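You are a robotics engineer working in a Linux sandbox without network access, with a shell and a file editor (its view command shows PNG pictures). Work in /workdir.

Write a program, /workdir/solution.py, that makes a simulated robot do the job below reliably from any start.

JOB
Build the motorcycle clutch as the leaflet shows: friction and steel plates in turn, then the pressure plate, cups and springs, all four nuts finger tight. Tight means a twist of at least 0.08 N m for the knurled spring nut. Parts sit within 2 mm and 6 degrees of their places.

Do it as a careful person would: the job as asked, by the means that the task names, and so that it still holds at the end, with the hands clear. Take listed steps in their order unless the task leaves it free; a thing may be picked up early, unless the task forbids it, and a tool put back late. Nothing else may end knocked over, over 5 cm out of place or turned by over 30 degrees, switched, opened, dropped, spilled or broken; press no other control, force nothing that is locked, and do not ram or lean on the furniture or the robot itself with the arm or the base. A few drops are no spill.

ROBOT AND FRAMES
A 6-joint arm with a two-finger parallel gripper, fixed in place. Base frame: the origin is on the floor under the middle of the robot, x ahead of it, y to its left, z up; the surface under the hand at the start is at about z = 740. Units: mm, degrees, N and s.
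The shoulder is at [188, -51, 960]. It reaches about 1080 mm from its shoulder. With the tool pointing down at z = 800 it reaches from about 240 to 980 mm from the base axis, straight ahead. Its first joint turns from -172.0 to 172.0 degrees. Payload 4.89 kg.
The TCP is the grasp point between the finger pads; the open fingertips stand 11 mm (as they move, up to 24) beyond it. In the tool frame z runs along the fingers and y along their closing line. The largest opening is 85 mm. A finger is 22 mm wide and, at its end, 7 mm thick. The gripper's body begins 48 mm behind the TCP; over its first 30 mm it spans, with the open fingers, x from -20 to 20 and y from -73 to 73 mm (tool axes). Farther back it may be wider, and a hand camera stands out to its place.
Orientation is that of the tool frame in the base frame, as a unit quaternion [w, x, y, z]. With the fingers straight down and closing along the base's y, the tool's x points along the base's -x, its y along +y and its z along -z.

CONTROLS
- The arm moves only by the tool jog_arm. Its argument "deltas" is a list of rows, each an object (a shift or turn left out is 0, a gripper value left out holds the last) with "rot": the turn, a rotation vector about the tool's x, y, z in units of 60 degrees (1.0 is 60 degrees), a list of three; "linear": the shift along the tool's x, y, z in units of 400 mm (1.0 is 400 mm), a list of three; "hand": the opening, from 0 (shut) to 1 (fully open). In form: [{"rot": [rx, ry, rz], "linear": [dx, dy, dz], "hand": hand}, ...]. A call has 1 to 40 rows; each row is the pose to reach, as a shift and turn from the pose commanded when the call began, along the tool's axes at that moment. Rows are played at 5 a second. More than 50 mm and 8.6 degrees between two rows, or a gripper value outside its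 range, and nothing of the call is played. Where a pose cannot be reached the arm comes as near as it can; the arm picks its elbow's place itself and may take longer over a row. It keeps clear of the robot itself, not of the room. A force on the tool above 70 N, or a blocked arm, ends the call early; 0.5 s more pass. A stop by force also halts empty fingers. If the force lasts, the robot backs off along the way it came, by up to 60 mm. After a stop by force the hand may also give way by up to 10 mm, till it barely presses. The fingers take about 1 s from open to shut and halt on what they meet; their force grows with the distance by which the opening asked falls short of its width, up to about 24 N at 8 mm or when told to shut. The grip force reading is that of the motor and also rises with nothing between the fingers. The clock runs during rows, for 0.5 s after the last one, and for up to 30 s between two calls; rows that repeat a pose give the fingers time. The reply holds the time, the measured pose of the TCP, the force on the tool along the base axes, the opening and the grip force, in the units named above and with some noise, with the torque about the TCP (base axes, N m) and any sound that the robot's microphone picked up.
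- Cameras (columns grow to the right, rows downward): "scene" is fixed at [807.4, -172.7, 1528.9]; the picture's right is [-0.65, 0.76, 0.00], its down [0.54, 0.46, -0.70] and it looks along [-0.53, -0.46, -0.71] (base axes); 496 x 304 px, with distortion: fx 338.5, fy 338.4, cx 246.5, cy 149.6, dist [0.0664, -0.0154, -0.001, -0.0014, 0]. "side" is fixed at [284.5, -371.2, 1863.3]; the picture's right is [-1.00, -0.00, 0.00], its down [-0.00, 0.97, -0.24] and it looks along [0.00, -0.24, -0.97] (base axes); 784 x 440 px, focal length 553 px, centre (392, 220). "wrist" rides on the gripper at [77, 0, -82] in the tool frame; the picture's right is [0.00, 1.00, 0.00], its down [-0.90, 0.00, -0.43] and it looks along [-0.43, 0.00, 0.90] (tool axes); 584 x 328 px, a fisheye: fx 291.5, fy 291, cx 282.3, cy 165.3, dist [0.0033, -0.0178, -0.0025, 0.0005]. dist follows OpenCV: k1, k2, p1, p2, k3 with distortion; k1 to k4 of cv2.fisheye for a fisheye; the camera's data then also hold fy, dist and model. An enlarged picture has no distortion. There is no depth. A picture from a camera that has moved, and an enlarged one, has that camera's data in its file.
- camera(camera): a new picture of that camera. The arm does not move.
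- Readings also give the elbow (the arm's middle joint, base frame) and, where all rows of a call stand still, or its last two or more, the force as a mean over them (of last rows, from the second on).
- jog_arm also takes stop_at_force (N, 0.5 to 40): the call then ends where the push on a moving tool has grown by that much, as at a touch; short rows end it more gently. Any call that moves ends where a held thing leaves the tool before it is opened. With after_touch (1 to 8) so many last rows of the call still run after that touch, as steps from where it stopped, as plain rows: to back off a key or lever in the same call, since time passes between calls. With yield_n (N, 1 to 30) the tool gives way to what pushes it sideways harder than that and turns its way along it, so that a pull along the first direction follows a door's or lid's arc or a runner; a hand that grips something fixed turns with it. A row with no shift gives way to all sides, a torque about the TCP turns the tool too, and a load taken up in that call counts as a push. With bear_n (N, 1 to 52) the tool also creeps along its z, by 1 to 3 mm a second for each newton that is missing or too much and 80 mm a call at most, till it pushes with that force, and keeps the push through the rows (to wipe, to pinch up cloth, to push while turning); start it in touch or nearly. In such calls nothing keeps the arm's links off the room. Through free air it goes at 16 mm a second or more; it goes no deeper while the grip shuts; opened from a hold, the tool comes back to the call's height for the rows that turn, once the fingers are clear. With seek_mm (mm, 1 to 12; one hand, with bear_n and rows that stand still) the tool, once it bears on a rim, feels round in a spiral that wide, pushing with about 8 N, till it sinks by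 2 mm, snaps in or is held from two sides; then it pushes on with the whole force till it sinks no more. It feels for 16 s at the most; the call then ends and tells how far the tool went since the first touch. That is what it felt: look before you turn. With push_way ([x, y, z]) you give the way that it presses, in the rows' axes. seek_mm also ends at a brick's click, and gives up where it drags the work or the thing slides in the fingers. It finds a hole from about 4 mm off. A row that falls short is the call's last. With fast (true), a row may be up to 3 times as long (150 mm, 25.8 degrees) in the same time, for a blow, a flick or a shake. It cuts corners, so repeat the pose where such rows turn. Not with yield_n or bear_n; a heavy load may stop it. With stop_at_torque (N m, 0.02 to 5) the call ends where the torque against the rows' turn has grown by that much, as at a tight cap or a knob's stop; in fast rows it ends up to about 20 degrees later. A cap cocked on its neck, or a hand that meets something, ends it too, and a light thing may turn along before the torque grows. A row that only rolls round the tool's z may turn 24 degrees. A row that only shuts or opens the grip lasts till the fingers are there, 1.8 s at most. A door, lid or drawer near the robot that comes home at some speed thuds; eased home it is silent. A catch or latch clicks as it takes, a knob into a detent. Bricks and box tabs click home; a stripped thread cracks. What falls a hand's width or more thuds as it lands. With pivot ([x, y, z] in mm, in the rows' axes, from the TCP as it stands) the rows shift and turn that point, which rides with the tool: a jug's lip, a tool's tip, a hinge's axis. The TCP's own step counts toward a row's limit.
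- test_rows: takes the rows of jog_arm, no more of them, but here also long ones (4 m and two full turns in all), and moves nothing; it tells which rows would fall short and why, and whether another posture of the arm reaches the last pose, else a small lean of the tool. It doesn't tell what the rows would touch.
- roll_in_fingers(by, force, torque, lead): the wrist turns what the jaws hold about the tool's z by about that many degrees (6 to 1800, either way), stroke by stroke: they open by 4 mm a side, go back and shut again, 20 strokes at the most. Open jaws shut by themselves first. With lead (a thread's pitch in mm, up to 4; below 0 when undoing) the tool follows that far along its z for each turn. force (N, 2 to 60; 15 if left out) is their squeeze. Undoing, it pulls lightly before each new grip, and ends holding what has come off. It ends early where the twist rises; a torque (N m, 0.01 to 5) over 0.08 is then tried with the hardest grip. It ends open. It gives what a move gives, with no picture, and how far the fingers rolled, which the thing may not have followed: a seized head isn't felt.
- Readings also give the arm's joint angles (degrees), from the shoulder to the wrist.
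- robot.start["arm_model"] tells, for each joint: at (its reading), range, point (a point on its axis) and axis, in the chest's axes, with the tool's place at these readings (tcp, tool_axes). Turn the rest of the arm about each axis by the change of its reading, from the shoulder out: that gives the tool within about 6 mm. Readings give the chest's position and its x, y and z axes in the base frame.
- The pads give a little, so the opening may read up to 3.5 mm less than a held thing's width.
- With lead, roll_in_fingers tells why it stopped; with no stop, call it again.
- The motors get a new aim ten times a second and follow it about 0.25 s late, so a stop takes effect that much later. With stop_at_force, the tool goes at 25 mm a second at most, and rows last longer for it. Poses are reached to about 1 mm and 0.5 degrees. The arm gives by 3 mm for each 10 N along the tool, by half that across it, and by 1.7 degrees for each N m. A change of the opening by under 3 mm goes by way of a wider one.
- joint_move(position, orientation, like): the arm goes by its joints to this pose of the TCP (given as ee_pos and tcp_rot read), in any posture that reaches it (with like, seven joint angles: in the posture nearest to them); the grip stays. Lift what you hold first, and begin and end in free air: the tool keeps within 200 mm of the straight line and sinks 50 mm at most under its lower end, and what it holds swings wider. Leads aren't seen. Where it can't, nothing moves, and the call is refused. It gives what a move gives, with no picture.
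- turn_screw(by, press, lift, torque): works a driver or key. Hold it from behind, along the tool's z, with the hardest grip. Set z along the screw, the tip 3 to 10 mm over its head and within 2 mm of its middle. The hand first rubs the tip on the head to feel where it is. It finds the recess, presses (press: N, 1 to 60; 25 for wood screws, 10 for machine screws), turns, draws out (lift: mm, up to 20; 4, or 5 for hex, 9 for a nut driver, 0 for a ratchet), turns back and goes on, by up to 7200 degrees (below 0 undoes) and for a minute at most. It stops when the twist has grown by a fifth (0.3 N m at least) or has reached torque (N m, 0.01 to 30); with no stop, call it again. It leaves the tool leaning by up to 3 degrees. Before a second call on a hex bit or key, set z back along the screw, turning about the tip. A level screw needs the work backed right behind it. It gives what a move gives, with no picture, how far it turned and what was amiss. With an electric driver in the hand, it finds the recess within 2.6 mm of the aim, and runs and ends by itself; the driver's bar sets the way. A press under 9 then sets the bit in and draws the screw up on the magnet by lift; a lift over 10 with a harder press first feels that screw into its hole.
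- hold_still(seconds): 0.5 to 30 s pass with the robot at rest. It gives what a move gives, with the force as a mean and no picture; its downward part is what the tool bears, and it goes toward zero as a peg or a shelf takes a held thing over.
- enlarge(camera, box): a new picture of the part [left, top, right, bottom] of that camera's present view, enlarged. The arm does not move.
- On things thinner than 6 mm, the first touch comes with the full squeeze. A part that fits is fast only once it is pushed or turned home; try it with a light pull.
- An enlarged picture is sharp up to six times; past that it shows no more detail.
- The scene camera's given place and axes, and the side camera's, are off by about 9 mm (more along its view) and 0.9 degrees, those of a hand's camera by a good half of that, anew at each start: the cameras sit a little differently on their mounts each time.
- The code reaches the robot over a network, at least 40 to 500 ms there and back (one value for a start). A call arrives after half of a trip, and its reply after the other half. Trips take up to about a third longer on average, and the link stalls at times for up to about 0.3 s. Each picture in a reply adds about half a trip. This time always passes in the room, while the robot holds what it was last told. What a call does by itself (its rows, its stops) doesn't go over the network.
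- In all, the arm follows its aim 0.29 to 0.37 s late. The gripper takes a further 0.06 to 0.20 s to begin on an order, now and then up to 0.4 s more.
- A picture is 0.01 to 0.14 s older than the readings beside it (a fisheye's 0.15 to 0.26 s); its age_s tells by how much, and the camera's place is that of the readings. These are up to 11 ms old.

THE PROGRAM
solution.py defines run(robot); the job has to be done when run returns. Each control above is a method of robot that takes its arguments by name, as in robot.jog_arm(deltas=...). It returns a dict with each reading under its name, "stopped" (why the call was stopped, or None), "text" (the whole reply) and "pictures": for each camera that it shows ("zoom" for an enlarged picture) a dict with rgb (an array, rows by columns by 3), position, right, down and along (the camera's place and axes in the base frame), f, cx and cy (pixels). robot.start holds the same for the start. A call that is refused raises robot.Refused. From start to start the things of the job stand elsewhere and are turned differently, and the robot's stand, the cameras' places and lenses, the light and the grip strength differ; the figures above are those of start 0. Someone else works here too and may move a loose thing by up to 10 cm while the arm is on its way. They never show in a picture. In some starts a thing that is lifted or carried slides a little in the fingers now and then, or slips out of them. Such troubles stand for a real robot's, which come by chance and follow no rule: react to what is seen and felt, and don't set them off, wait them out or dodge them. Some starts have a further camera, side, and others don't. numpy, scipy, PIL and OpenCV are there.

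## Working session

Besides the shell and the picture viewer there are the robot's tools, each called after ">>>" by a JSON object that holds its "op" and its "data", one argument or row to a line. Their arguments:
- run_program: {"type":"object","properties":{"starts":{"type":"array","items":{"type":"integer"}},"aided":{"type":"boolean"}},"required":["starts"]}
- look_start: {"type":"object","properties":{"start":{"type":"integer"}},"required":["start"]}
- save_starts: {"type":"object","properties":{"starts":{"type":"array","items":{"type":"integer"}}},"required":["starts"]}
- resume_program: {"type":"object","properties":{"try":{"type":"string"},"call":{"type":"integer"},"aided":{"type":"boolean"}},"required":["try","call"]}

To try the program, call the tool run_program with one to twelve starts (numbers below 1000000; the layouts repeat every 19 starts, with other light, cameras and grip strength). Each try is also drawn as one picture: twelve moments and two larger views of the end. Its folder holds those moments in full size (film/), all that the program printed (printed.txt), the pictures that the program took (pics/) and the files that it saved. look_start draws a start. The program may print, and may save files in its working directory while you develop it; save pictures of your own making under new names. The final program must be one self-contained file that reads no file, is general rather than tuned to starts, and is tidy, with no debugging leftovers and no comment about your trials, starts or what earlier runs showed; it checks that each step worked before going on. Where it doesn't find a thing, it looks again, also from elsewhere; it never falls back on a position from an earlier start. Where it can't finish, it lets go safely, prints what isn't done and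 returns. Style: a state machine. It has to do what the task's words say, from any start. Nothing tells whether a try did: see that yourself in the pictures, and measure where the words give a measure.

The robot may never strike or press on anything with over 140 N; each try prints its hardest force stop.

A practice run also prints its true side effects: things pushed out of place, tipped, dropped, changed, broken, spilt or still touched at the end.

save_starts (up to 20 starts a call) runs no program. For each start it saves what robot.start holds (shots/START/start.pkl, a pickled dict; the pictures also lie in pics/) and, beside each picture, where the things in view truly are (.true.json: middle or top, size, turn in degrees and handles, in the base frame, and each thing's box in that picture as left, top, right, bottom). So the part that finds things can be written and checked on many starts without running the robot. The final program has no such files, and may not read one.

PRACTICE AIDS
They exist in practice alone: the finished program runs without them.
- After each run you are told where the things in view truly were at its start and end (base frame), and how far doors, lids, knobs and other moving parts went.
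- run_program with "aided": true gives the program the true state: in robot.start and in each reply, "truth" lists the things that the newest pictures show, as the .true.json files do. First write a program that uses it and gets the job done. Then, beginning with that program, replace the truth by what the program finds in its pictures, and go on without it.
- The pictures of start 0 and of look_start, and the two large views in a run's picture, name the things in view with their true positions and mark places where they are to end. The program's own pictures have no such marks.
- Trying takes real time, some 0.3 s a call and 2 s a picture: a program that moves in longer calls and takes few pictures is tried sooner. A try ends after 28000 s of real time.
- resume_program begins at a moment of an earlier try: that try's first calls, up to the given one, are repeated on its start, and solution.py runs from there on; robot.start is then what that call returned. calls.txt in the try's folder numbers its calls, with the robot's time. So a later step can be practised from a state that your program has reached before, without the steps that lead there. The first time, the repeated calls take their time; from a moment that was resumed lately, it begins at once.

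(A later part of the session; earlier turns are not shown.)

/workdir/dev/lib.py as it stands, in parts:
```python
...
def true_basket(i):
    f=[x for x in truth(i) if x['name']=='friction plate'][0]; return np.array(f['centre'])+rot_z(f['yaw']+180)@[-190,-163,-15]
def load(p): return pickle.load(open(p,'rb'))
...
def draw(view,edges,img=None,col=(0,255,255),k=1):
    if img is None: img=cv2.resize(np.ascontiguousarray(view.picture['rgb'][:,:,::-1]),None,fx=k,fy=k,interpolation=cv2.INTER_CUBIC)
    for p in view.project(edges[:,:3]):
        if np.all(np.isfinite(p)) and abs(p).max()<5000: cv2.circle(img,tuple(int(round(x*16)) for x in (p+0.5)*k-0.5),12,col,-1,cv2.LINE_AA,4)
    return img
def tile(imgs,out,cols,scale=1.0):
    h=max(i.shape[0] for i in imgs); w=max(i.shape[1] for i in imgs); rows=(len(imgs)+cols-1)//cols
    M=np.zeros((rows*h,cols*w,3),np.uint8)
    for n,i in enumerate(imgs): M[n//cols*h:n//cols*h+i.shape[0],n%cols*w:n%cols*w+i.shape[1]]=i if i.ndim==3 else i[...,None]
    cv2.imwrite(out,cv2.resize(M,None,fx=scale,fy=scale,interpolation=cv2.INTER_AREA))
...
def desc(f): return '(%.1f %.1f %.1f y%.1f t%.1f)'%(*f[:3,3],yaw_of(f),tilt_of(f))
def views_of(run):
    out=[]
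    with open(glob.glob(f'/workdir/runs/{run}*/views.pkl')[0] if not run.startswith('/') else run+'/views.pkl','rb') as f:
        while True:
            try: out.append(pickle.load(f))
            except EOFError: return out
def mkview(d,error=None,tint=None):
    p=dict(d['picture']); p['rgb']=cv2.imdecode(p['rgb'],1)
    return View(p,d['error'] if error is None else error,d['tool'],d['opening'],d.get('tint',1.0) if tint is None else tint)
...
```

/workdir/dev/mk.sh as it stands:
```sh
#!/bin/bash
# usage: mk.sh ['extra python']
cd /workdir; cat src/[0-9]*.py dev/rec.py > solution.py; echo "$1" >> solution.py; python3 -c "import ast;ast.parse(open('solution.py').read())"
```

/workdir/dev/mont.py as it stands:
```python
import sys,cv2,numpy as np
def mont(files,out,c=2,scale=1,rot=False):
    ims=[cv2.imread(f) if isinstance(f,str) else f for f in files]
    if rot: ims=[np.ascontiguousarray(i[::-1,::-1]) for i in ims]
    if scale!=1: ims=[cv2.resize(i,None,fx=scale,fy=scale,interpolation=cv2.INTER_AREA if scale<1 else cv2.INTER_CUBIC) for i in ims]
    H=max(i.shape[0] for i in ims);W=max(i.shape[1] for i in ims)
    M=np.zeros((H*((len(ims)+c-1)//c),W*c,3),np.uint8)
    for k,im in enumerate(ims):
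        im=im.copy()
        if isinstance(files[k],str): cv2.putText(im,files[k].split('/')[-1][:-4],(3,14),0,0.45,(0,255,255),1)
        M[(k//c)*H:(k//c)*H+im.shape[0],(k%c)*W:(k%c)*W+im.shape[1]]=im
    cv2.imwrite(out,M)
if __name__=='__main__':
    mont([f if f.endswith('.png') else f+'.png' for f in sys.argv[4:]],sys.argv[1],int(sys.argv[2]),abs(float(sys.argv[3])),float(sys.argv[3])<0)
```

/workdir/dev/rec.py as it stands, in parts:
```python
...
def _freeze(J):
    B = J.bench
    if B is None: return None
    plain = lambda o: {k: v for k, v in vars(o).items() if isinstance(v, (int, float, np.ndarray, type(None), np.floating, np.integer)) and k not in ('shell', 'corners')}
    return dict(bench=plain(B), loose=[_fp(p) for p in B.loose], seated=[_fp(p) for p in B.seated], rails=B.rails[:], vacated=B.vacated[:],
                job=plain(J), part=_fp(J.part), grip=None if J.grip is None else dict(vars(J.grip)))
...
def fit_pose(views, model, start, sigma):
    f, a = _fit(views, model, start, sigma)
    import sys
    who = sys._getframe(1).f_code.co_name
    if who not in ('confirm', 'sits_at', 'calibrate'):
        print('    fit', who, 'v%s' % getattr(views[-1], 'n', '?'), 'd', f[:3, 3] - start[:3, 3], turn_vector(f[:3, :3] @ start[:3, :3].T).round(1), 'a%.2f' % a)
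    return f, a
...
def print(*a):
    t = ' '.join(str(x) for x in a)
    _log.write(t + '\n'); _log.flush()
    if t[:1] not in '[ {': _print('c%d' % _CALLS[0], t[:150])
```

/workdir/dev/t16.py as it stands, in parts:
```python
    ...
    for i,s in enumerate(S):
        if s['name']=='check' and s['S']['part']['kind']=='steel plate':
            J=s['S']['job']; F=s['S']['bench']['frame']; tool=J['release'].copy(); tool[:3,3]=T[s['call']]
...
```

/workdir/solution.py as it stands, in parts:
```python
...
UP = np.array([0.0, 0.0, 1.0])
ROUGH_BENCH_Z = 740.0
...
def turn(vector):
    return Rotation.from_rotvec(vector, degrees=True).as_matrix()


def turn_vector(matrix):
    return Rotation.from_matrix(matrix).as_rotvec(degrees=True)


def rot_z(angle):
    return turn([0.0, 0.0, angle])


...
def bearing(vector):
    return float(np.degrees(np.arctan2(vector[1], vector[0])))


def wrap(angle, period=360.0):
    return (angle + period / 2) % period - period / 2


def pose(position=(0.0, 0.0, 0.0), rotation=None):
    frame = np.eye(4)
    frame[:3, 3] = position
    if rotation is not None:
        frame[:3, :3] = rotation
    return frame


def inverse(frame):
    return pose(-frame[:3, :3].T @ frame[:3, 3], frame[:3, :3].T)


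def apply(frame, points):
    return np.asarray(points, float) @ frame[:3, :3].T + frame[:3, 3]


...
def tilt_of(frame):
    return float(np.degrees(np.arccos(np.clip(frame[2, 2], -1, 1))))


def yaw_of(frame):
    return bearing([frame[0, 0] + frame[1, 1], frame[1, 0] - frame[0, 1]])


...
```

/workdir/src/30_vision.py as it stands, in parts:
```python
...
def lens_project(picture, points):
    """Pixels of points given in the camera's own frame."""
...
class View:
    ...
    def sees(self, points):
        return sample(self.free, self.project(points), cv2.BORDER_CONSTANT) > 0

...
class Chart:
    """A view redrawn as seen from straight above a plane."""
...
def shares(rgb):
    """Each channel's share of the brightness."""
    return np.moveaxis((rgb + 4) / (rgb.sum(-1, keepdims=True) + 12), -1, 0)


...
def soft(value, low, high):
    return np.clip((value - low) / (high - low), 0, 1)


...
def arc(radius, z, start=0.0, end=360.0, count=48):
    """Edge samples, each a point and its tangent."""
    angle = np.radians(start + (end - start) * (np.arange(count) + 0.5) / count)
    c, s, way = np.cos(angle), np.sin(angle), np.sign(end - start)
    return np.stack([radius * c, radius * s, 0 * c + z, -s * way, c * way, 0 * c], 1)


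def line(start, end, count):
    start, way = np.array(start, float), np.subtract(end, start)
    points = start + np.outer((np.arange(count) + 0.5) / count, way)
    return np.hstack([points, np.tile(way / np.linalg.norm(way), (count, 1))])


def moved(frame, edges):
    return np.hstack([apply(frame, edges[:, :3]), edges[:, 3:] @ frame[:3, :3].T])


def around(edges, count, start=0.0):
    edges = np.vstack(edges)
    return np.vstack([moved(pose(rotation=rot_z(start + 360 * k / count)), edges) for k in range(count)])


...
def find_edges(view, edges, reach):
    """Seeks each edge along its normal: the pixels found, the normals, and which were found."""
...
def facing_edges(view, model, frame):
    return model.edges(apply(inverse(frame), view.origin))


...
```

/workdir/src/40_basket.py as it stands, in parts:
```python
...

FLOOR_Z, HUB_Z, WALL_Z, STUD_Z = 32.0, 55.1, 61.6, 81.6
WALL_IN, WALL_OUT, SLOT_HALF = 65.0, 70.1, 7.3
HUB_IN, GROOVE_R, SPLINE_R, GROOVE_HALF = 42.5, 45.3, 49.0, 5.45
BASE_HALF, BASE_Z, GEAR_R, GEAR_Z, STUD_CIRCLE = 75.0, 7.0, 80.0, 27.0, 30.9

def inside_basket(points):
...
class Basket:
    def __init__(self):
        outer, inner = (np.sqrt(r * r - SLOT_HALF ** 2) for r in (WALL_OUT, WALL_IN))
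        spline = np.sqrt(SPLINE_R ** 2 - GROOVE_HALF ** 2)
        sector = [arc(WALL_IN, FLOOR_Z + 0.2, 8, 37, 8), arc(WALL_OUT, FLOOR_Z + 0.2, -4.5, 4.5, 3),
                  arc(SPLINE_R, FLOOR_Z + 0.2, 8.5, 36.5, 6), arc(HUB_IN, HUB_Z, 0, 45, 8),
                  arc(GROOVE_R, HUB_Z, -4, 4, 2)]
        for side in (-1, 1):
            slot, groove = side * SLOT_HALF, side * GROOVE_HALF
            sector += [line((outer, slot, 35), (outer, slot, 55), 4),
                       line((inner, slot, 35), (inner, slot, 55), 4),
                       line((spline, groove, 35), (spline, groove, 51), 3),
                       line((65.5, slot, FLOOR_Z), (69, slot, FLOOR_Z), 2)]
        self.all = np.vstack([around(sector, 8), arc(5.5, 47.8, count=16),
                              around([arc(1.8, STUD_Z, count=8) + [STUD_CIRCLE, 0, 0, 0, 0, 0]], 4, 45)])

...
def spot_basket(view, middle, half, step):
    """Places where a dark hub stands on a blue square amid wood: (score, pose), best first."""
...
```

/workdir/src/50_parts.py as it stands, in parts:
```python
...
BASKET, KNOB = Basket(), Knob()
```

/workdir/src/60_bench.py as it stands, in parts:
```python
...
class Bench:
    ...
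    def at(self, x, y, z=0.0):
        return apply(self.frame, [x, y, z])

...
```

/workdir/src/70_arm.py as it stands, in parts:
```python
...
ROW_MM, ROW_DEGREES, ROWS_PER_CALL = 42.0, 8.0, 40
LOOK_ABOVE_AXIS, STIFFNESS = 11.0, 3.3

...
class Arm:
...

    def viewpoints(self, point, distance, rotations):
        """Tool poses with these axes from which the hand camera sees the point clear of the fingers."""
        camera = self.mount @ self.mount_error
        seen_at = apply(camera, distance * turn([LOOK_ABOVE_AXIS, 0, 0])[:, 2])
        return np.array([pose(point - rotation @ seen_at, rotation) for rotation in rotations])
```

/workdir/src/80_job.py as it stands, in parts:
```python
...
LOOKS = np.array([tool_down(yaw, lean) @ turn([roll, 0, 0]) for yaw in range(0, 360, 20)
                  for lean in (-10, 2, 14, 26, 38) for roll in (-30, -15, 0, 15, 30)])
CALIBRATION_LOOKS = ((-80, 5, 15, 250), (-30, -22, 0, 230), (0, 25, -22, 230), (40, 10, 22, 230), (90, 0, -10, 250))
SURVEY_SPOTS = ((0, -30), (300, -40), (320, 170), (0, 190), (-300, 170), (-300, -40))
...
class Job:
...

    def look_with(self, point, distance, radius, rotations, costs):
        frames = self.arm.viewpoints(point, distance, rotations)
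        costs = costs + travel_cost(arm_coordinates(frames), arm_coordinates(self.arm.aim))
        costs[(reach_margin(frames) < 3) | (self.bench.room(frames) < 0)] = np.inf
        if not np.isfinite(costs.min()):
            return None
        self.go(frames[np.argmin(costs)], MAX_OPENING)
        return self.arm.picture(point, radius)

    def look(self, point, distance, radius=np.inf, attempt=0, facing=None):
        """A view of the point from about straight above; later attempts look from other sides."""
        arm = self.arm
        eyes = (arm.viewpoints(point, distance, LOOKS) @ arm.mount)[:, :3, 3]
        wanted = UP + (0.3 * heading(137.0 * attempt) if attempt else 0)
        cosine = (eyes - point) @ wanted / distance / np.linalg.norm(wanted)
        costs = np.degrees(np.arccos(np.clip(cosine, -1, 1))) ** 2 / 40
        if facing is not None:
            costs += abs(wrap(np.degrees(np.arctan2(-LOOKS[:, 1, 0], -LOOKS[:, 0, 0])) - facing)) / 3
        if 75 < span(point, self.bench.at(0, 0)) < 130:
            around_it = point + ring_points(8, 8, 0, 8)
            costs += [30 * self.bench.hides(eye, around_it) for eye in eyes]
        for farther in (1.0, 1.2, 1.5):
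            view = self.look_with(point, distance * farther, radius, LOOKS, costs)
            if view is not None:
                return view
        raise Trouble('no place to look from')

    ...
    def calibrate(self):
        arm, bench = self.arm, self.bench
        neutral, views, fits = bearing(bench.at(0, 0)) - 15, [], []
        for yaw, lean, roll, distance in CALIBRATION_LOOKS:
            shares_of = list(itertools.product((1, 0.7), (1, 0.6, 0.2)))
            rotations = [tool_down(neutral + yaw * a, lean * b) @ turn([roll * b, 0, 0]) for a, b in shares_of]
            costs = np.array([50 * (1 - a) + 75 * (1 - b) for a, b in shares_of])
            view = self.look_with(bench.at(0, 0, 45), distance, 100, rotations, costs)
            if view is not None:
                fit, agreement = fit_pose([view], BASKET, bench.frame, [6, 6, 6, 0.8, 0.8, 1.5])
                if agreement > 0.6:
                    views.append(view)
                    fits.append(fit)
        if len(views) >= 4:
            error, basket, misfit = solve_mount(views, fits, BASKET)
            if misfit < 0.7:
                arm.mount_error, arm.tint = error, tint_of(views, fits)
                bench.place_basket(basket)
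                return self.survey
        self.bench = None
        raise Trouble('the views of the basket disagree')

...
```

View /workdir/v/a.png

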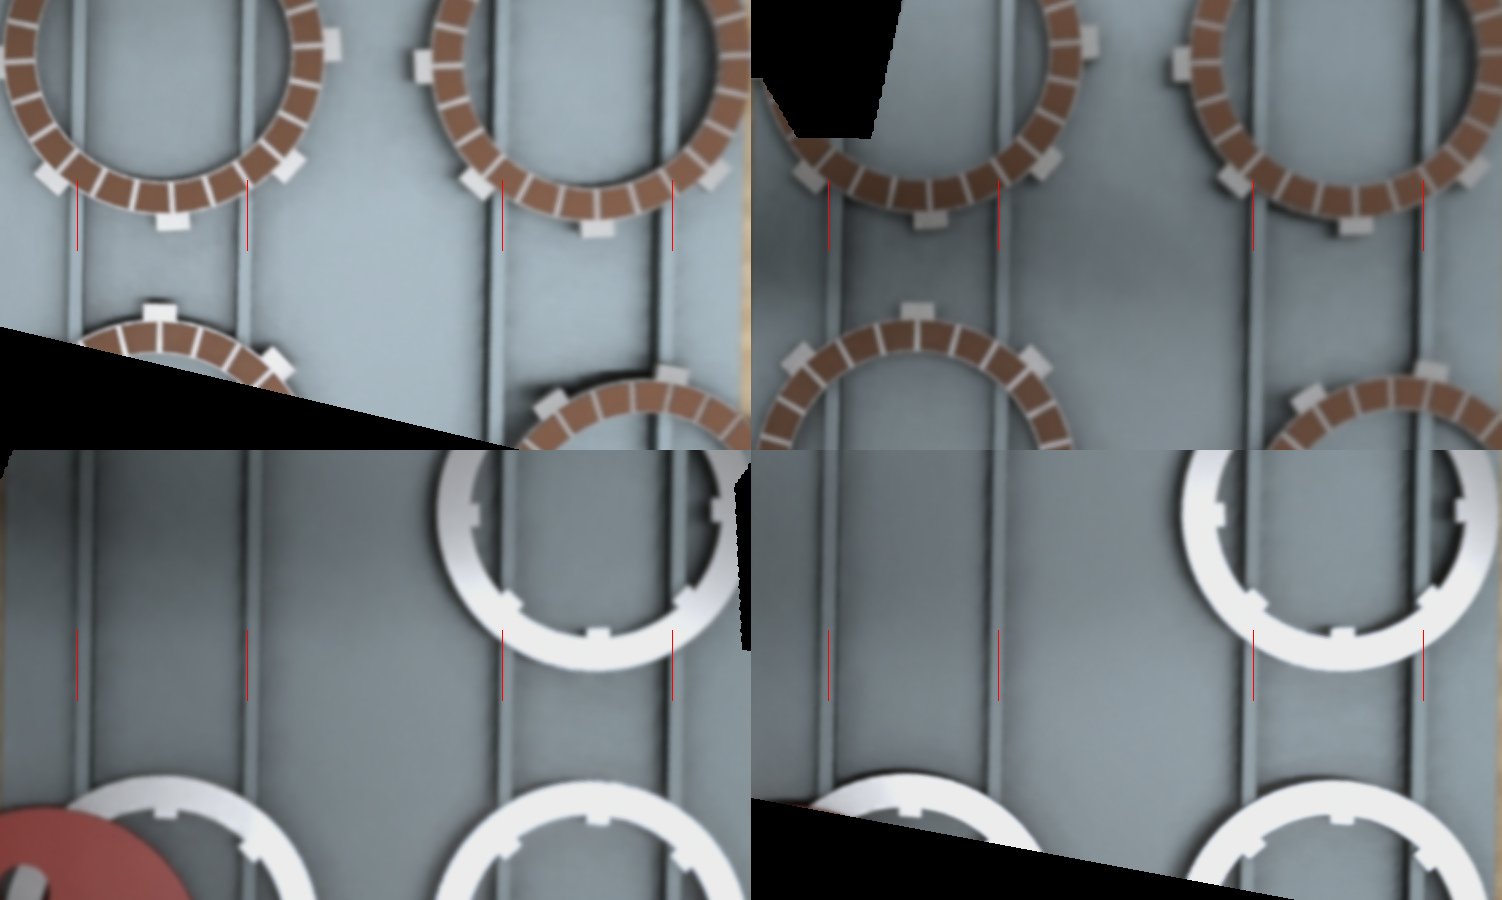

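```bash
cd /workdir/dev; cat > t19.py <<'EOF'
from lib import *
ims=[]
class Under:
    def __init__(s,plate): s.P=plate
    def edges(s,eye):
        e=BASKET.edges(eye); a=apply(s.P,e[:,:3]); E=apply(s.P,eye)
        t=(1.0-a[:,2])/(E[2]-a[:,2]); q=a+(E-a)*t[:,None]; r=np.hypot(q[:,0],q[:,1])
        return e[(t<0)|(r<44.5)|(r>71.5)]
for run in sys.argv[1:]:
    D=views_of(run); out=[]
    for d in D:
        if d['tag']=='insert' and d['state']['part']['kind'] in('steel plate','friction plate'):
            v=mkview(d); F=d['state']['bench']['frame']; P=v.tool@d['state']['job']['held']
            M=Under(inverse(P)@F); f,a=fit_pose([v],M,F,[1,1,1,0.1,0.1,1])
            e=(f[:3,3]+f[:3,2]*55-F[:3,3]-55*UP)@v.tool[:3,:3]
            out.append('%s%+d %s y%.1f a%.2f'%(d['state']['part']['kind'][0],np.sign(d['state']['job']['held'][1,3]),e.round(1),wrap(yaw_of(f)-yaw_of(F)),a))
            if len(out)==2: ims.append(draw(v,moved(f,facing_edges(v,M,f))))
    print(run,desc(F),' | '.join(out[:5]))
tile(ims[:3],'/workdir/v/a.png',3)
EOF
python3 t19.py 014_start0 014_start13 014_start5 014_start16 014_start6 011_start13
```

```text
014_start0 (204.7 -739.9 740.0 y1.0 t0.0) f+1 [ 0.8 -0.1  0.8] y0.1 a0.91 | s+1 [ 0.8 -0.4  0.7] y0.1 a0.84 | f-1 [-1.   0.7  0.5] y-0.0 a0.78 | s+1 [0.8 0.  0.6] y0.1 a0.81 | f-1 [-0.8  0.9  0.3] y-0.0 a0.73
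014_start13 (597.7 -377.9 740.2 y45.0 t0.0) f+1 [-0.1 -0.4  0.6] y0.1 a0.89 | s+1 [ 0.  -0.4  0.4] y0.1 a0.88
014_start5 (354.9 -740.0 740.0 y0.0 t0.0) f+1 [ 0.6 -0.1  0.6] y0.0 a0.89 | s+1 [ 0.4 -0.2  0.6] y-0.0 a0.93
014_start16 (640.2 355.1 740.3 y89.6 t0.0) f-1 [0.4 0.4 0.4] y-0.1 a0.88 | s+1 [-0.  -0.2  0.7] y0.1 a0.85 | f-1 [0.3 0.2 0.2] y-0.2 a0.82 | f-1 [0.4 0.3 0.4] y-0.1 a0.80 | s+1 [-0.4 -0.2  0.6] y0.0 a0.90
014_start6 (154.7 -690.0 739.1 y-0.1 t0.0) f+1 [ 0.1 -0.9  0.7] y0.2 a0.87 | s+1 [ 0.  -1.1  0.8] y0.2 a0.79 | f-1 [ 0.3 -0.3  0.8] y-0.0 a0.76 | s+1 [ 0.4 -1.2  0.5] y0.1 a0.77 | f+1 [ 0.2 -1.   0.6] y0.2 a0.76
011_start13 (154.7 -690.0 739.1 y-0.1 t0.0) 
```

View /workdir/v/a.png

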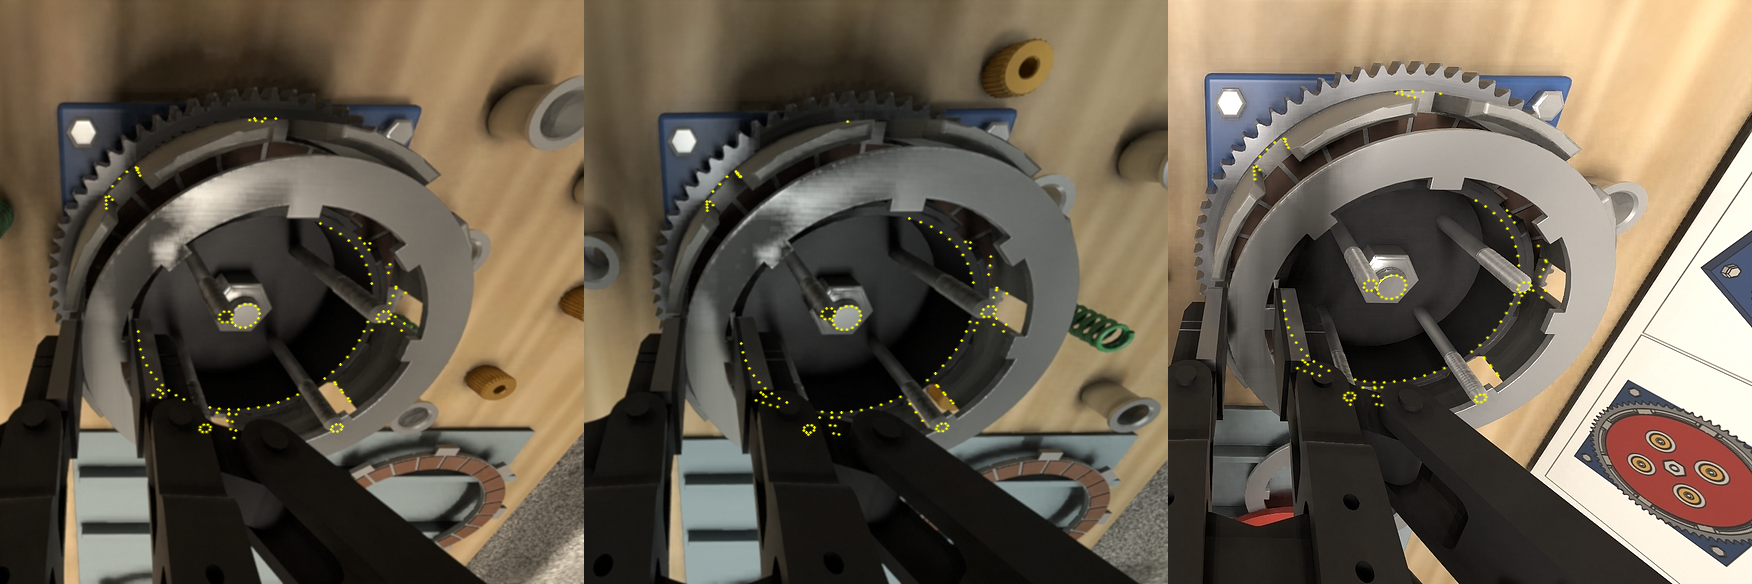

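```bash
cd /workdir && python3 - <<'EOF'
p='src/70_arm.py'; s=open(p).read()
s=s.replace("LOOK_ABOVE_AXIS, STIFFNESS = 11.0, 3.3","STIFFNESS = 3.3")
s=s.replace('''    def viewpoints(self, point, distance, rotations):
        """Tool poses with these axes from which the hand camera sees the point clear of the fingers."""
        camera = self.mount @ self.mount_error
        seen_at = apply(camera, distance * turn([LOOK_ABOVE_AXIS, 0, 0])[:, 2])
''','''    def viewpoints(self, point, distance, rotations, above=11.0, aside=0.0):
        """Tool poses with these axes from which the hand camera sees the point so many degrees off its axis."""
        seen_at = apply(self.mount @ self.mount_error, distance * turn([above, aside, 0])[:, 2])
''')
open(p,'w').write(s)
p='src/80_job.py'; s=open(p).read()
s=s.replace('''    def look_with(self, point, distance, radius, rotations, costs):
        frames = self.arm.viewpoints(point, distance, rotations)
''','''    def look_from(self, frames, costs, point, radius):
        """A view of the point from the cheapest of these tool poses that is within reach."""
''')
s=s.replace("view = self.look_with(point, distance * farther, radius, LOOKS, costs)","view = self.look_from(arm.viewpoints(point, distance * farther, LOOKS), costs, point, radius)")
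s=s.replace("for yaw, lean, roll, distance in CALIBRATION_LOOKS:","for yaw, lean, roll, distance, above, aside in CALIBRATION_LOOKS:")
s=s.replace("            view = self.look_with(bench.at(0, 0, 45), distance, 100, rotations, costs)","            view = self.look_from(arm.viewpoints(middle, distance, rotations, above, aside), costs, middle, 90)")
s=s.replace("neutral, views, fits = bearing(bench.at(0, 0)) - 15, [], []","middle, views, fits = bench.at(0, 0, 45), [], []\n        neutral = bearing(middle) - 15")
s=s.replace("CALIBRATION_LOOKS = ((-80, 5, 15, 250), (-30, -22, 0, 230), (0, 25, -22, 230), (40, 10, 22, 230), (90, 0, -10, 250))",
"""CALIBRATION_LOOKS = (  # the tool's yaw, lean and roll; the basket's distance and its angles off the camera's axis
    (-140, 0, 0, 190, 0, 0), (-90, 0, 0, 190, 0, 18), (-90, 0, 0, 190, 0, -18), (-80, 5, 15, 250, 11, 0), (-30, -22, 0, 230, 11, 0),
    (0, 0, 0, 190, 0, 18), (0, 0, 0, 190, 0, -18), (0, 10, 0, 260, 11, 24), (0, 10, 0, 260, 11, -24),
    (0, 25, -22, 230, 11, 0), (0, 38, 0, 200, 11, 0), (40, 10, 22, 230, 11, 0), (20, 10, 32, 200, 11, 0), (20, 10, -32, 200, 11, 0), (90, 0, -10, 250, 11, 0),
    (90, 0, 0, 190, 0, 18), (90, 0, 0, 190, 0, -18), (140, 0, 0, 190, 0, 0))""")
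open(p,'w').write(s)
EOF
sed -i 's/rails=B.rails\[:\]/rails=B.rails/' dev/rec.py
dev/mk.sh "_STOP=lambda J,n: n=='choose'"
```

```text
(no output)
```

>>> {"op": "run_program", "data": {
  "starts": [0,6,16,13],
  "aided": true
}}

```text
start 0: the program ran to its end; ended at 98 s after 51 calls; force stops 0; side effects: none; picture: runs/016_start0/film.png
truly, at the start (base frame, mm): friction plate middle [395.0, -577.0, 755.0], turned 180.0 degrees; steel clutch plate middle [15.0, -577.0, 754.0], turned -177.0 degrees; friction plate middle [395.0, -747.0, 755.0], turned 176.0 degrees; steel clutch plate middle [15.0, -747.0, 754.0], turned 178.0 degrees; friction plate middle [587.0, -557.0, 753.0], turned -171.0 degrees; steel clutch plate middle [-156.0, -577.0, 754.0], turned -179.0 degrees; friction plate middle [565.0, -747.0, 755.0], turned 177.0 degrees; pressure plate middle [-200.0, -563.0, 766.0], turned 27.0 degrees; spring cup middle [294.0, -615.0, 750.0], turned -92.0 degrees; clutch spring middle [213.0, -861.0, 755.0], turned -89.0 degrees; spring cup middle [192.0, -635.0, 750.0], turned -116.0 degrees; clutch spring middle [157.0, -494.0, 755.0], turned -16.0 degrees; spring cup middle [162.0, -566.0, 750.0], turned -167.0 degrees; clutch spring middle [242.0, -633.0, 755.0], turned 75.0 degrees; spring cup middle [133.0, -621.0, 750.0], turned -135.0 degrees; clutch spring middle [178.0, -846.0, 755.0], turned -35.0 degrees
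truly, at the end (base frame, mm): friction plate middle [395.0, -577.0, 755.0], turned 180.0 degrees; steel clutch plate middle [15.0, -577.0, 754.0], turned -177.0 degrees; friction plate middle [395.0, -747.0, 755.0], turned 176.0 degrees; steel clutch plate middle [15.0, -747.0, 754.0], turned 178.0 degrees; friction plate middle [587.0, -557.0, 753.0], turned -171.0 degrees; steel clutch plate middle [-156.0, -577.0, 754.0], turned -179.0 degrees; friction plate middle [565.0, -747.0, 755.0], turned 177.0 degrees; pressure plate middle [-200.0, -563.0, 766.0], turned 27.0 degrees; spring cup middle [294.0, -615.0, 750.0], turned -92.0 degrees; clutch spring middle [213.0, -861.0, 755.0], turned -89.0 degrees; spring cup middle [192.0, -635.0, 750.0], turned -116.0 degrees; clutch spring middle [157.0, -494.0, 755.0], turned -16.0 degrees; spring cup middle [162.0, -566.0, 750.0], turned -167.0 degrees; clutch spring middle [242.0, -633.0, 755.0], turned 75.0 degrees; spring cup middle [133.0, -621.0, 750.0], turned -135.0 degrees; clutch spring middle [178.0, -846.0, 755.0], turned -35.0 degrees
c51 END t97 seated 0 troubles 0

start 6: the program ran to its end; ended at 72 s after 54 calls; force stops 0; side effects: none; picture: runs/016_start6/film.png
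truly, at the start (base frame, mm): friction plate middle [345.0, -527.0, 755.0], turned 180.0 degrees; steel clutch plate middle [-35.0, -527.0, 754.0], turned -177.0 degrees; friction plate middle [345.0, -697.0, 755.0], turned 176.0 degrees; steel clutch plate middle [-35.0, -697.0, 754.0], turned 178.0 degrees; friction plate middle [507.0, -529.0, 755.0], turned -177.0 degrees; steel clutch plate middle [-205.0, -526.0, 754.0], turned 180.0 degrees; friction plate middle [515.0, -697.0, 755.0], turned 177.0 degrees; pressure plate middle [-213.0, -629.0, 765.0], turned -2.0 degrees; spring cup middle [190.0, -796.0, 750.0], turned -90.0 degrees; clutch spring middle [146.0, -837.0, 755.0], turned 11.0 degrees; spring cup middle [232.0, -537.0, 750.0], turned -67.0 degrees; clutch spring middle [159.0, -433.0, 755.0], turned -20.0 degrees; spring cup middle [182.0, -552.0, 750.0], turned -16.0 degrees; clutch spring middle [146.0, -786.0, 755.0], turned -25.0 degrees; spring cup middle [210.0, -602.0, 750.0], turned -127.0 degrees; clutch spring middle [3.0, -792.0, 755.0], turned 26.0 degrees
truly, at the end (base frame, mm): friction plate middle [345.0, -527.0, 755.0], turned 180.0 degrees; steel clutch plate middle [-35.0, -527.0, 754.0], turned -177.0 degrees; friction plate middle [345.0, -697.0, 755.0], turned 176.0 degrees; steel clutch plate middle [-35.0, -697.0, 754.0], turned 178.0 degrees; friction plate middle [507.0, -529.0, 755.0], turned -177.0 degrees; steel clutch plate middle [-205.0, -526.0, 754.0], turned 180.0 degrees; friction plate middle [515.0, -697.0, 755.0], turned 177.0 degrees; pressure plate middle [-213.0, -629.0, 765.0], turned -2.0 degrees; spring cup middle [190.0, -796.0, 750.0], turned -90.0 degrees; clutch spring middle [146.0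, -837.0, 755.0], turned 11.0 degrees; spring cup middle [232.0, -537.0, 750.0], turned -67.0 degrees; clutch spring middle [159.0, -433.0, 755.0], turned -20.0 degrees; spring cup middle [182.0, -552.0, 750.0], turned -16.0 degrees; clutch spring middle [146.0, -786.0, 755.0], turned -25.0 degrees; spring cup middle [210.0, -602.0, 750.0], turned -127.0 degrees; clutch spring middle [3.0, -792.0, 755.0], turned 26.0 degrees
c3 find_basket: the basket is not in sight
c54 END t72 seated 0 troubles 1

start 16: the program ran to its end; ended at 82 s after 54 calls; force stops 0; side effects: none; picture: runs/016_start16/film.png
truly, at the start (base frame, mm): friction plate middle [477.0, 545.0, 755.0], turned -90.0 degrees; steel clutch plate middle [477.0, 165.0, 754.0], turned -87.0 degrees; friction plate middle [647.0, 545.0, 755.0], turned -94.0 degrees; steel clutch plate middle [647.0, 165.0, 754.0], turned -92.0 degrees; friction plate middle [477.0, 735.0, 755.0], turned -87.0 degrees; steel clutch plate middle [476.0, 11.0, 754.0], turned -88.0 degrees; friction plate middle [647.0, 715.0, 755.0], turned -93.0 degrees; pressure plate middle [725.0, 94.0, 760.0], turned 163.0 degrees; spring cup middle [435.0, 338.0, 750.0], turned 22.0 degrees; clutch spring middle [724.0, 409.0, 755.0], turned -63.0 degrees; spring cup middle [443.0, 416.0, 750.0], turned 88.0 degrees; clutch spring middle [757.0, 319.0, 755.0], turned -87.0 degrees; spring cup middle [547.0, 334.0, 750.0], turned -171.0 degrees; clutch spring middle [715.0, 447.0, 755.0], turned 7.0 degrees; spring cup middle [473.0, 285.0, 750.0], turned -87.0 degrees; clutch spring middle [544.0, 280.0, 755.0], turned -165.0 degrees
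truly, at the end (base frame, mm): friction plate middle [477.0, 545.0, 755.0], turned -90.0 degrees; steel clutch plate middle [477.0, 165.0, 754.0], turned -87.0 degrees; friction plate middle [647.0, 545.0, 755.0], turned -94.0 degrees; steel clutch plate middle [647.0, 165.0, 754.0], turned -92.0 degrees; friction plate middle [477.0, 735.0, 755.0], turned -87.0 degrees; steel clutch plate middle [476.0, 11.0, 754.0], turned -88.0 degrees; friction plate middle [647.0, 715.0, 755.0], turned -93.0 degrees; pressure plate middle [725.0, 94.0, 760.0], turned 163.0 degrees; spring cup middle [435.0, 338.0, 750.0], turned 22.0 degrees; clutch spring middle [724.0, 409.0, 755.0], turned -63.0 degrees; spring cup middle [443.0, 416.0, 750.0], turned 88.0 degrees; clutch spring middle [757.0, 319.0, 755.0], turned -87.0 degrees; spring cup middle [547.0, 334.0, 750.0], turned -171.0 degrees; clutch spring middle [715.0, 447.0, 755.0], turned 7.0 degrees; spring cup middle [473.0, 285.0, 750.0], turned -87.0 degrees; clutch spring middle [544.0, 280.0, 755.0], turned -165.0 degrees
c3 find_basket: the basket is not in sight
c54 END t81 seated 0 troubles 1

start 13: the program ran to its end; ended at 85 s after 51 calls; force stops 0; side effects: none; picture: runs/016_start13/film.png
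truly, at the start (base frame, mm): friction plate middle [617.0, -128.0, 755.0], turned -135.0 degrees; steel clutch plate middle [348.0, -397.0, 754.0], turned -132.0 degrees; friction plate middle [737.0, -249.0, 755.0], turned -139.0 degrees; steel clutch plate middle [468.0, -517.0, 754.0], turned -137.0 degrees; friction plate middle [741.0, 19.0, 753.0], turned -136.0 degrees; steel clutch plate middle [234.0, -510.0, 754.0], turned -136.0 degrees; friction plate middle [857.0, -128.0, 755.0], turned -138.0 degrees; pressure plate middle [349.0, -638.0, 764.0], turned -161.0 degrees; spring cup middle [510.0, -343.0, 750.0], turned 120.0 degrees; clutch spring middle [443.0, -216.0, 755.0], turned -137.0 degrees; spring cup middle [458.0, -316.0, 750.0], turned -128.0 degrees; clutch spring middle [516.0, -262.0, 755.0], turned 174.0 degrees; spring cup middle [522.0, -183.0, 750.0], turned 43.0 degrees; clutch spring middle [356.0, -262.0, 755.0], turned -56.0 degrees; spring cup middle [665.0, -464.0, 750.0], turned -71.0 degrees; clutch spring middle [470.0, -156.0, 755.0], turned -10.0 degrees
truly, at the end (base frame, mm): friction plate middle [617.0, -128.0, 755.0], turned -135.0 degrees; steel clutch plate middle [348.0, -397.0, 754.0], turned -132.0 degrees; friction plate middle [737.0, -249.0, 755.0], turned -139.0 degrees; steel clutch plate middle [468.0, -517.0, 754.0], turned -137.0 degrees; friction plate middle [741.0, 19.0, 753.0], turned -136.0 degrees; steel clutch plate middle [234.0, -510.0, 754.0], turned -136.0 degrees; friction plate middle [857.0, -128.0, 755.0], turned -138.0 degrees; pressure plate middle [349.0, -638.0, 764.0], turned -161.0 degrees; spring cup middle [510.0, -343.0, 750.0], turned 120.0 degrees; clutch spring middle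 [443.0, -216.0, 755.0], turned -137.0 degrees; spring cup middle [458.0, -316.0, 750.0], turned -128.0 degrees; clutch spring middle [516.0, -262.0, 755.0], turned 174.0 degrees; spring cup middle [522.0, -183.0, 750.0], turned 43.0 degrees; clutch spring middle [356.0, -262.0, 755.0], turned -56.0 degrees; spring cup middle [665.0, -464.0, 750.0], turned -71.0 degrees; clutch spring middle [470.0, -156.0, 755.0], turned -10.0 degrees
c51 END t85 seated 0 troubles 0
```

```bash
cd /workdir/dev; cat > t20.py <<'EOF'
from lib import *
for run in sys.argv[1:]:
    D=views_of(run); d1=[d for d in D if d['tag']=='survey'][0]; F=d1['state']['bench']['frame']; err=d1['error']
    print(run,desc(F),'yaw %.2f'%yaw_of(F),err[:3,3],turn_vector(err[:3,:3]))
    for d in [d for d in D if d['tag']=='calibrate']:
        v=mkview(d,err); F2=F@pose([0,0,45]); 
        f,a=fit_pose([v],BASKET,F,[3,3,3,0.03,0.03,1.5]); T=v.tool
        print('  ',d['n'],'tool yaw %4.0f tilt %2.0f'%(bearing(-T[:3,0]),180-tilt_of(T)),'base',(f[:3,3]-F[:3,3]),'cam',(f[:3,3]-F[:3,3])@v.camera[:3,:3],'yaw %.2f a%.2f'%(wrap(yaw_of(f)-yaw_of(F)),a))
EOF
python3 t20.py 016_start0 016_start6; python3 t20.py 016_start16 016_start13 | grep start
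```

```text
016_start0 (204.7 -740.0 739.9 y-0.0 t0.0) yaw -0.03 [ 0.27 -0.6   8.46] [-0.18  0.03  0.71]
   1 tool yaw  130 tilt  0 base [-0.04 -0.13  0.39] cam [ 0.11  0.1  -0.39] yaw -0.01 a0.88
   2 tool yaw -180 tilt  0 base [ 0.05  0.28 -0.05] cam [-0.28 -0.07  0.02] yaw -0.01 a0.90
   3 tool yaw -180 tilt  0 base [ 0.03 -0.05  0.06] cam [ 0.05 -0.   -0.07] yaw -0.06 a0.83
   4 tool yaw -169 tilt 16 base [-0.04 -0.01  0.81] cam [-0.2   0.32 -0.72] yaw -0.02 a0.87
   5 tool yaw -120 tilt 22 base [ 0.23 -0.02  0.37] cam [ 0.21  0.21 -0.32] yaw 0.04 a0.90
   6 tool yaw  -90 tilt  0 base [-0.28  0.05  0.07] cam [-0.28 -0.02 -0.08] yaw 0.00 a0.88
   7 tool yaw  -90 tilt  0 base [0.44 0.13 0.2 ] cam [ 0.44 -0.03 -0.24] yaw -0.02 a0.85
   8 tool yaw  -89 tilt 10 base [-0.24 -0.03  0.25] cam [-0.24  0.1  -0.23] yaw -0.01 a0.86
   9 tool yaw  -89 tilt 10 base [ 0.34 -0.09  0.43] cam [ 0.34  0.2  -0.39] yaw 0.01 a0.85
   10 tool yaw  -90 tilt 20 base [-0.09  0.19  0.2 ] cam [-0.05 -0.14 -0.25] yaw -0.02 a0.91
   11 tool yaw  -90 tilt  8 base [-0.08  0.1   0.23] cam [-0.08 -0.02 -0.25] yaw -0.03 a0.87
   12 tool yaw  -50 tilt 24 base [0.23 0.16 0.63] cam [ 0.03  0.22 -0.65] yaw -0.02 a0.87
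   13 tool yaw  -70 tilt 20 base [0.19 0.   0.4 ] cam [ 0.04  0.21 -0.39] yaw -0.07 a0.88
   14 tool yaw  -70 tilt 20 base [-0.03 -0.    0.19] cam [ 0.04  0.06 -0.18] yaw 0.01 a0.91
   15 tool yaw    0 tilt 10 base [-0.07 -0.01  0.3 ] cam [ 0.04  0.07 -0.29] yaw -0.03 a0.90
   16 tool yaw    0 tilt  0 base [-0.12 -0.16  0.04] cam [-0.16 -0.09 -0.09] yaw -0.02 a0.89
   17 tool yaw    0 tilt  0 base [-0.05  0.32 -0.11] cam [ 0.32 -0.1   0.08] yaw -0.00 a0.87
   18 tool yaw   50 tilt  0 base [-0.02 -0.3   0.01] cam [-0.18 -0.21 -0.11] yaw -0.06 a0.86
016_start6 (154.7 -690.4 739.9 y-0.0 t0.0) yaw -0.05 [-2.61 -1.2   1.53] [ 0.26 -0.06  0.1 ]
   2 tool yaw  128 tilt  0 base [0.32 0.34 0.18] cam [-0.46  0.14 -0.13] yaw 0.02 a0.85
   3 tool yaw  178 tilt  0 base [0.15 0.3  0.51] cam [-0.31  0.09 -0.52] yaw -0.01 a0.87
   4 tool yaw  178 tilt  0 base [ 0.13 -0.08  0.11] cam [ 0.07 -0.07 -0.15] yaw -0.03 a0.79
   5 tool yaw -172 tilt 16 base [ 0.07 -0.03  0.38] cam [-0.06  0.07 -0.38] yaw 0.00 a0.85
   6 tool yaw -122 tilt 22 base [-0.06  0.26  0.92] cam [-0.19  0.55 -0.76] yaw -0.01 a0.84
   7 tool yaw  -92 tilt  0 base [-0.59  0.05  0.14] cam [-0.6   0.03 -0.14] yaw 0.10 a0.86
   8 tool yaw  -92 tilt  0 base [ 0.22 -0.    0.28] cam [ 0.22  0.12 -0.26] yaw -0.04 a0.82
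   9 tool yaw  -92 tilt 10 base [-0.31  0.08  0.12] cam [-0.32 -0.04 -0.13] yaw 0.04 a0.84
   10 tool yaw  -92 tilt 10 base [ 0.49 -0.06  0.34] cam [ 0.49  0.13 -0.31] yaw 0.02 a0.86
   11 tool yaw  -92 tilt 33 base [-0.08 -0.27  0.4 ] cam [ 0.12  0.27 -0.39] yaw 0.08 a0.90
   12 tool yaw  -92 tilt 23 base [ 0.15 -0.14  0.52] cam [ 0.15  0.16 -0.52] yaw -0.01 a0.88
   13 tool yaw  -52 tilt 24 base [0.01 0.32 0.56] cam [-0.   -0.07 -0.64] yaw -0.03 a0.86
   14 tool yaw  -72 tilt 20 base [ 0.19 -0.06  0.49] cam [-0.02  0.28 -0.44] yaw 0.03 a0.83
   15 tool yaw  -72 tilt 20 base [-0.02  0.08  0.32] cam [ 0.11  0.03 -0.31] yaw 0.10 a0.88
   16 tool yaw   -2 tilt 10 base [-0.14 -0.07  0.3 ] cam [-0.02  0.   -0.34] yaw 0.04 a0.87
   17 tool yaw   -2 tilt  0 base [-0.19 -0.21 -0.22] cam [-0.22 -0.26  0.13] yaw 0.06 a0.86
   18 tool yaw   -2 tilt  0 base [-0.13  0.36  0.06] cam [ 0.35 -0.11 -0.11] yaw 0.04 a0.80
   19 tool yaw   48 tilt  0 base [-0.15 -0.12  0.11] cam [ 0.03 -0.12 -0.18] yaw -0.07 a0.83
016_start16 (640.2 355.0 739.7 y90.1 t0.0) yaw 90.08 [0.63 2.16 0.06] [ 0.35 -0.71 -0.08]
016_start13 (597.7 -377.9 740.1 y45.0 t0.0) yaw 45.01 [-1.16  6.25 12.61] [ 0.75 -0.09  0.71]
```

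```bash
cd /workdir/dev; cat > t21.py <<'EOF'
from lib import *
P0=dict(wall_in=65.0,wall_in_z=32.2,wall_out=70.1,wall_out_z=32.2,spl=49.0,spl_z=32.2,hub_in=42.5,hub_z=55.1,groove=45.3,groove_z=55.1,
  so_r=70.1,so_h=7.3,si_r=65.0,si_h=7.3,sp_r=49.0,sp_h=5.45,sf_h=7.3,sf_z=32.0,boss=5.5,boss_z=47.8,stud=1.8,stud_z=81.6,circle=30.9)
N=list(P0)
def build(v):
    p=dict(zip(N,v)); G=[]
    G.append(('wall_in',around([arc(p['wall_in'],p['wall_in_z'],8,37,8)],8)))
    G.append(('wall_out',around([arc(p['wall_out'],p['wall_out_z'],-4.5,4.5,3)],8)))
    G.append(('spl',around([arc(p['spl'],p['spl_z'],8.5,36.5,6)],8)))
    G.append(('hub',around([arc(p['hub_in'],p['hub_z'],0,45,8)],8)))
    G.append(('groove',around([arc(p['groove'],p['groove_z'],-4,4,2)],8)))
    for n,(lo,hi,c) in dict(so=(35,55,4),si=(35,55,4),sp=(35,51,3)).items():
        x=np.sqrt(p[n+'_r']**2-p[n+'_h']**2)
        G.append((n,around([line((x,s*p[n+'_h'],lo),(x,s*p[n+'_h'],hi),c) for s in(-1,1)],8)))
    G.append(('sf',around([line((65.5,s*p['sf_h'],p['sf_z']),(69,s*p['sf_h'],p['sf_z']),2) for s in(-1,1)],8)))
    G.append(('boss',arc(p['boss'],p['boss_z'],count=16)))
    G.append(('stud',around([arc(p['stud'],p['stud_z'],count=8)+[p['circle'],0,0,0,0,0]],4,45)))
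    return np.vstack([g for _,g in G]),np.concatenate([[n]*len(g) for n,g in G])
v0=np.array(list(P0.values())); E0,names=build(v0)
runs=['016_start0','016_start6','016_start16','016_start13']; data=[]; x0=[v0]
for r,run in enumerate(runs):
    D=views_of(run); d1=[d for d in D if d['tag']=='survey'][0]; F=d1['state']['bench']['frame']; err=d1['error']
    x0.append(np.r_[err[:3,3],turn_vector(err[:3,:3]),F[:3,3],yaw_of(F),0])
    for d in [d for d in D if d['tag']=='calibrate']:
        v=mkview(d,err); eye=apply(inverse(F),v.origin); way=eye-E0[:,:3]; way/=np.linalg.norm(way,axis=1,keepdims=True)
        ok=~inside_basket(E0[:,None,:3]+way[:,None]*np.arange(0.9,110,0.9)[None,:,None]).any(1); ok&=v.sees(apply(F,E0[:,:3]))
        t,n,f=find_edges(v,moved(F,E0[ok]),2.5); idx=np.nonzero(ok)[0][f]
        data.append((r,v,idx,t[f],n[f]))
x0=np.concatenate(x0); K=len(N); FREE_F=float(sys.argv[1])
def res(x,split=False):
    E,_=build(x[:K]); out=[]
    for r,v,idx,t,n in data:
        q=x[K+11*r:K+11*r+11]; L=apply(inverse(v.given@pose(q[:3],turn(q[3:6])))@pose(q[6:9],rot_z(q[9])),E[idx,:3])
        L=L*[1+q[10]/100,1+q[10]/100,1]
        out.append(((lens_project(v.picture,L)-t)*n).sum(1))
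    if split: return np.concatenate(out)
    return np.concatenate(out+[(x[:K]-v0)/1.0]+[x[K+10::11]/FREE_F,(x[K+8::11]-740)*30])
R=least_squares(res,x0,loss='cauchy',f_scale=0.5,x_scale='jac',max_nfev=15)
print({n:round(float(a),2) for n,a in zip(N,R.x)})
print(R.x[K:].reshape(-1,11))
nm=np.concatenate([names[d[2]] for d in data]); r0=res(x0,True); r1=res(R.x,True)
for n in np.unique(nm): print(n,(nm==n).sum(),'%.2f -> %.2f'%(np.median(abs(r0[nm==n])),np.median(abs(r1[nm==n]))),end=' | ')
print(np.median(abs(r0)),np.median(abs(r1)))
EOF
python3 t21.py 0.001; python3 t21.py 1
```

```text
{'wall_in': 65.27, 'wall_in_z': 32.29, 'wall_out': 70.36, 'wall_out_z': 32.1, 'spl': 49.23, 'spl_z': 32.55, 'hub_in': 42.63, 'hub_z': 55.09, 'groove': 45.46, 'groove_z': 55.05, 'so_r': 70.46, 'so_h': 7.4, 'si_r': 65.47, 'si_h': 7.32, 'sp_r': 49.22, 'sp_h': 5.48, 'sf_h': 7.29, 'sf_z': 32.27, 'boss': 5.56, 'boss_z': 47.7, 'stud': 1.84, 'stud_z': 81.82, 'circle': 30.99}
[[   0.23   -0.65    7.72   -0.22    0.04    0.72  204.69 -739.99  739.99   -0.04    0.  ]
 [  -2.54   -1.24    0.8     0.22   -0.08    0.1   154.64 -690.37  740.01   -0.06    0.  ]
 [   0.66    2.14   -0.68    0.31   -0.71   -0.08  640.15  355.02  739.84   90.08   -0.  ]
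 [  -1.12    6.26   11.9     0.72   -0.1     0.69  597.7  -377.86  740.2    45.03   -0.  ]]
boss 1148 0.35 -> 0.27 | groove 1010 0.38 -> 0.30 | hub 4206 0.33 -> 0.25 | sf 1263 0.43 -> 0.34 | si 3991 0.69 -> 0.39 | so 2985 0.48 -> 0.36 | sp 1718 0.52 -> 0.43 | spl 1081 0.44 -> 0.30 | stud 2092 0.46 -> 0.39 | wall_in 3312 0.42 -> 0.30 | wall_out 1366 0.60 -> 0.53 | 0.4573425501585572 0.3319701262223339
{'wall_in': 65.27, 'wall_in_z': 32.29, 'wall_out': 70.36, 'wall_out_z': 32.09, 'spl': 49.24, 'spl_z': 32.54, 'hub_in': 42.63, 'hub_z': 55.08, 'groove': 45.46, 'groove_z': 55.04, 'so_r': 70.46, 'so_h': 7.4, 'si_r': 65.47, 'si_h': 7.32, 'sp_r': 49.22, 'sp_h': 5.48, 'sf_h': 7.29, 'sf_z': 32.26, 'boss': 5.56, 'boss_z': 47.69, 'stud': 1.84, 'stud_z': 81.8, 'circle': 30.99}
[[   0.23   -0.59    7.39   -0.2     0.04    0.72  204.69 -739.98  739.99   -0.04    0.18]
 [  -2.53   -1.23    0.77    0.22   -0.08    0.1   154.64 -690.37  740.03   -0.06    0.01]
 [   0.66    2.13   -0.65    0.31   -0.71   -0.08  640.15  355.02  739.85   90.08   -0.02]
 [  -1.11    6.16   12.35    0.7    -0.1     0.69  597.7  -377.86  740.22   45.03   -0.25]]
boss 1148 0.35 -> 0.26 | groove 1010 0.38 -> 0.29 | hub 4206 0.33 -> 0.25 | sf 1263 0.43 -> 0.34 | si 3991 0.69 -> 0.39 | so 2985 0.48 -> 0.36 | sp 1718 0.52 -> 0.43 | spl 1081 0.44 -> 0.30 | stud 2092 0.46 -> 0.38 | wall_in 3312 0.42 -> 0.29 | wall_out 1366 0.60 -> 0.53 | 0.4573425501585572 0.3296138970665887
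```

```bash
cd /workdir && python3 - <<'EOF'
p='src/40_basket.py'; s=open(p).read()
s=s.replace("FLOOR_Z, HUB_Z, WALL_Z, STUD_Z = 32.0, 55.1, 61.6, 81.6","FLOOR_Z, HUB_Z, WALL_Z, STUD_Z = 32.1, 55.1, 61.6, 81.8")
s=s.replace("WALL_IN, WALL_OUT, SLOT_HALF = 65.0, 70.1, 7.3","WALL_IN, WALL_OUT, SLOT_HALF = 65.35, 70.4, 7.35")
s=s.replace("HUB_IN, GROOVE_R, SPLINE_R, GROOVE_HALF = 42.5, 45.3, 49.0, 5.45","HUB_IN, GROOVE_R, SPLINE_R, GROOVE_HALF = 42.65, 45.45, 49.2, 5.5")
s=s.replace("27.0, 30.9","27.0, 31.0").replace("arc(5.5, 47.8, count=16)","arc(5.55, 47.7, count=16)").replace("arc(SPLINE_R, FLOOR_Z + 0.2,","arc(SPLINE_R, FLOOR_Z + 0.4,").replace("arc(WALL_OUT, FLOOR_Z + 0.2,","arc(WALL_OUT, FLOOR_Z,")
open(p,'w').write(s)
EOF
cd dev; cat > t22.py <<'EOF'
from lib import *
import time
for run in ('016_start6','016_start16','016_start0'):
    D=views_of(run); d=D[0]; v=mkview(d); g=d['state']['bench']['frame']; F=[d for d in D if d['tag']=='survey'][0]['state']['bench']['frame']
    print(run,desc(g),desc(F),v.origin-F[:3,3],[(round(float(s),4),desc(f)) for s,f in spot_basket(v,g[:3,3],200,3.0)])
    chart = Chart(v, pose([g[0,3], g[1,3], ROUGH_BENCH_Z + BASE_Z]), 200, 3.0)
    red, green, blue = shares(chart.rgb)
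    im=[np.ascontiguousarray((chart.rgb*chart.seen[...,None]).astype(np.uint8)[:,:,::-1]),(soft(red - blue, 0.04, 0.1)*255).astype(np.uint8),(255*soft(blue - red, 0.0, 0.12) * soft(blue - green, 0.0, 0.06)).astype(np.uint8)]
    ims=globals().get('ims',[])+im
tile(ims,'/workdir/v/a.png',3,2.5)
EOF
python3 t22.py
```

```text
016_start6 (165.0 -675.0 740.0 y0.0 t0.0) (154.7 -690.4 739.9 y-0.0 t0.0) [ 10.44  18.7  400.01] []
016_start16 (675.0 330.0 740.0 y90.0 t0.0) (640.2 355.0 739.7 y90.1 t0.0) [ 31.44 -28.34 401.01] []
016_start0 (215.0 -720.0 740.0 y0.0 t0.0) (204.7 -740.0 739.9 y-0.0 t0.0) [ -3.19  96.92 391.13] [(0.0311, '(200.0 -738.0 740.0 y0.0 t0.0)')]
```

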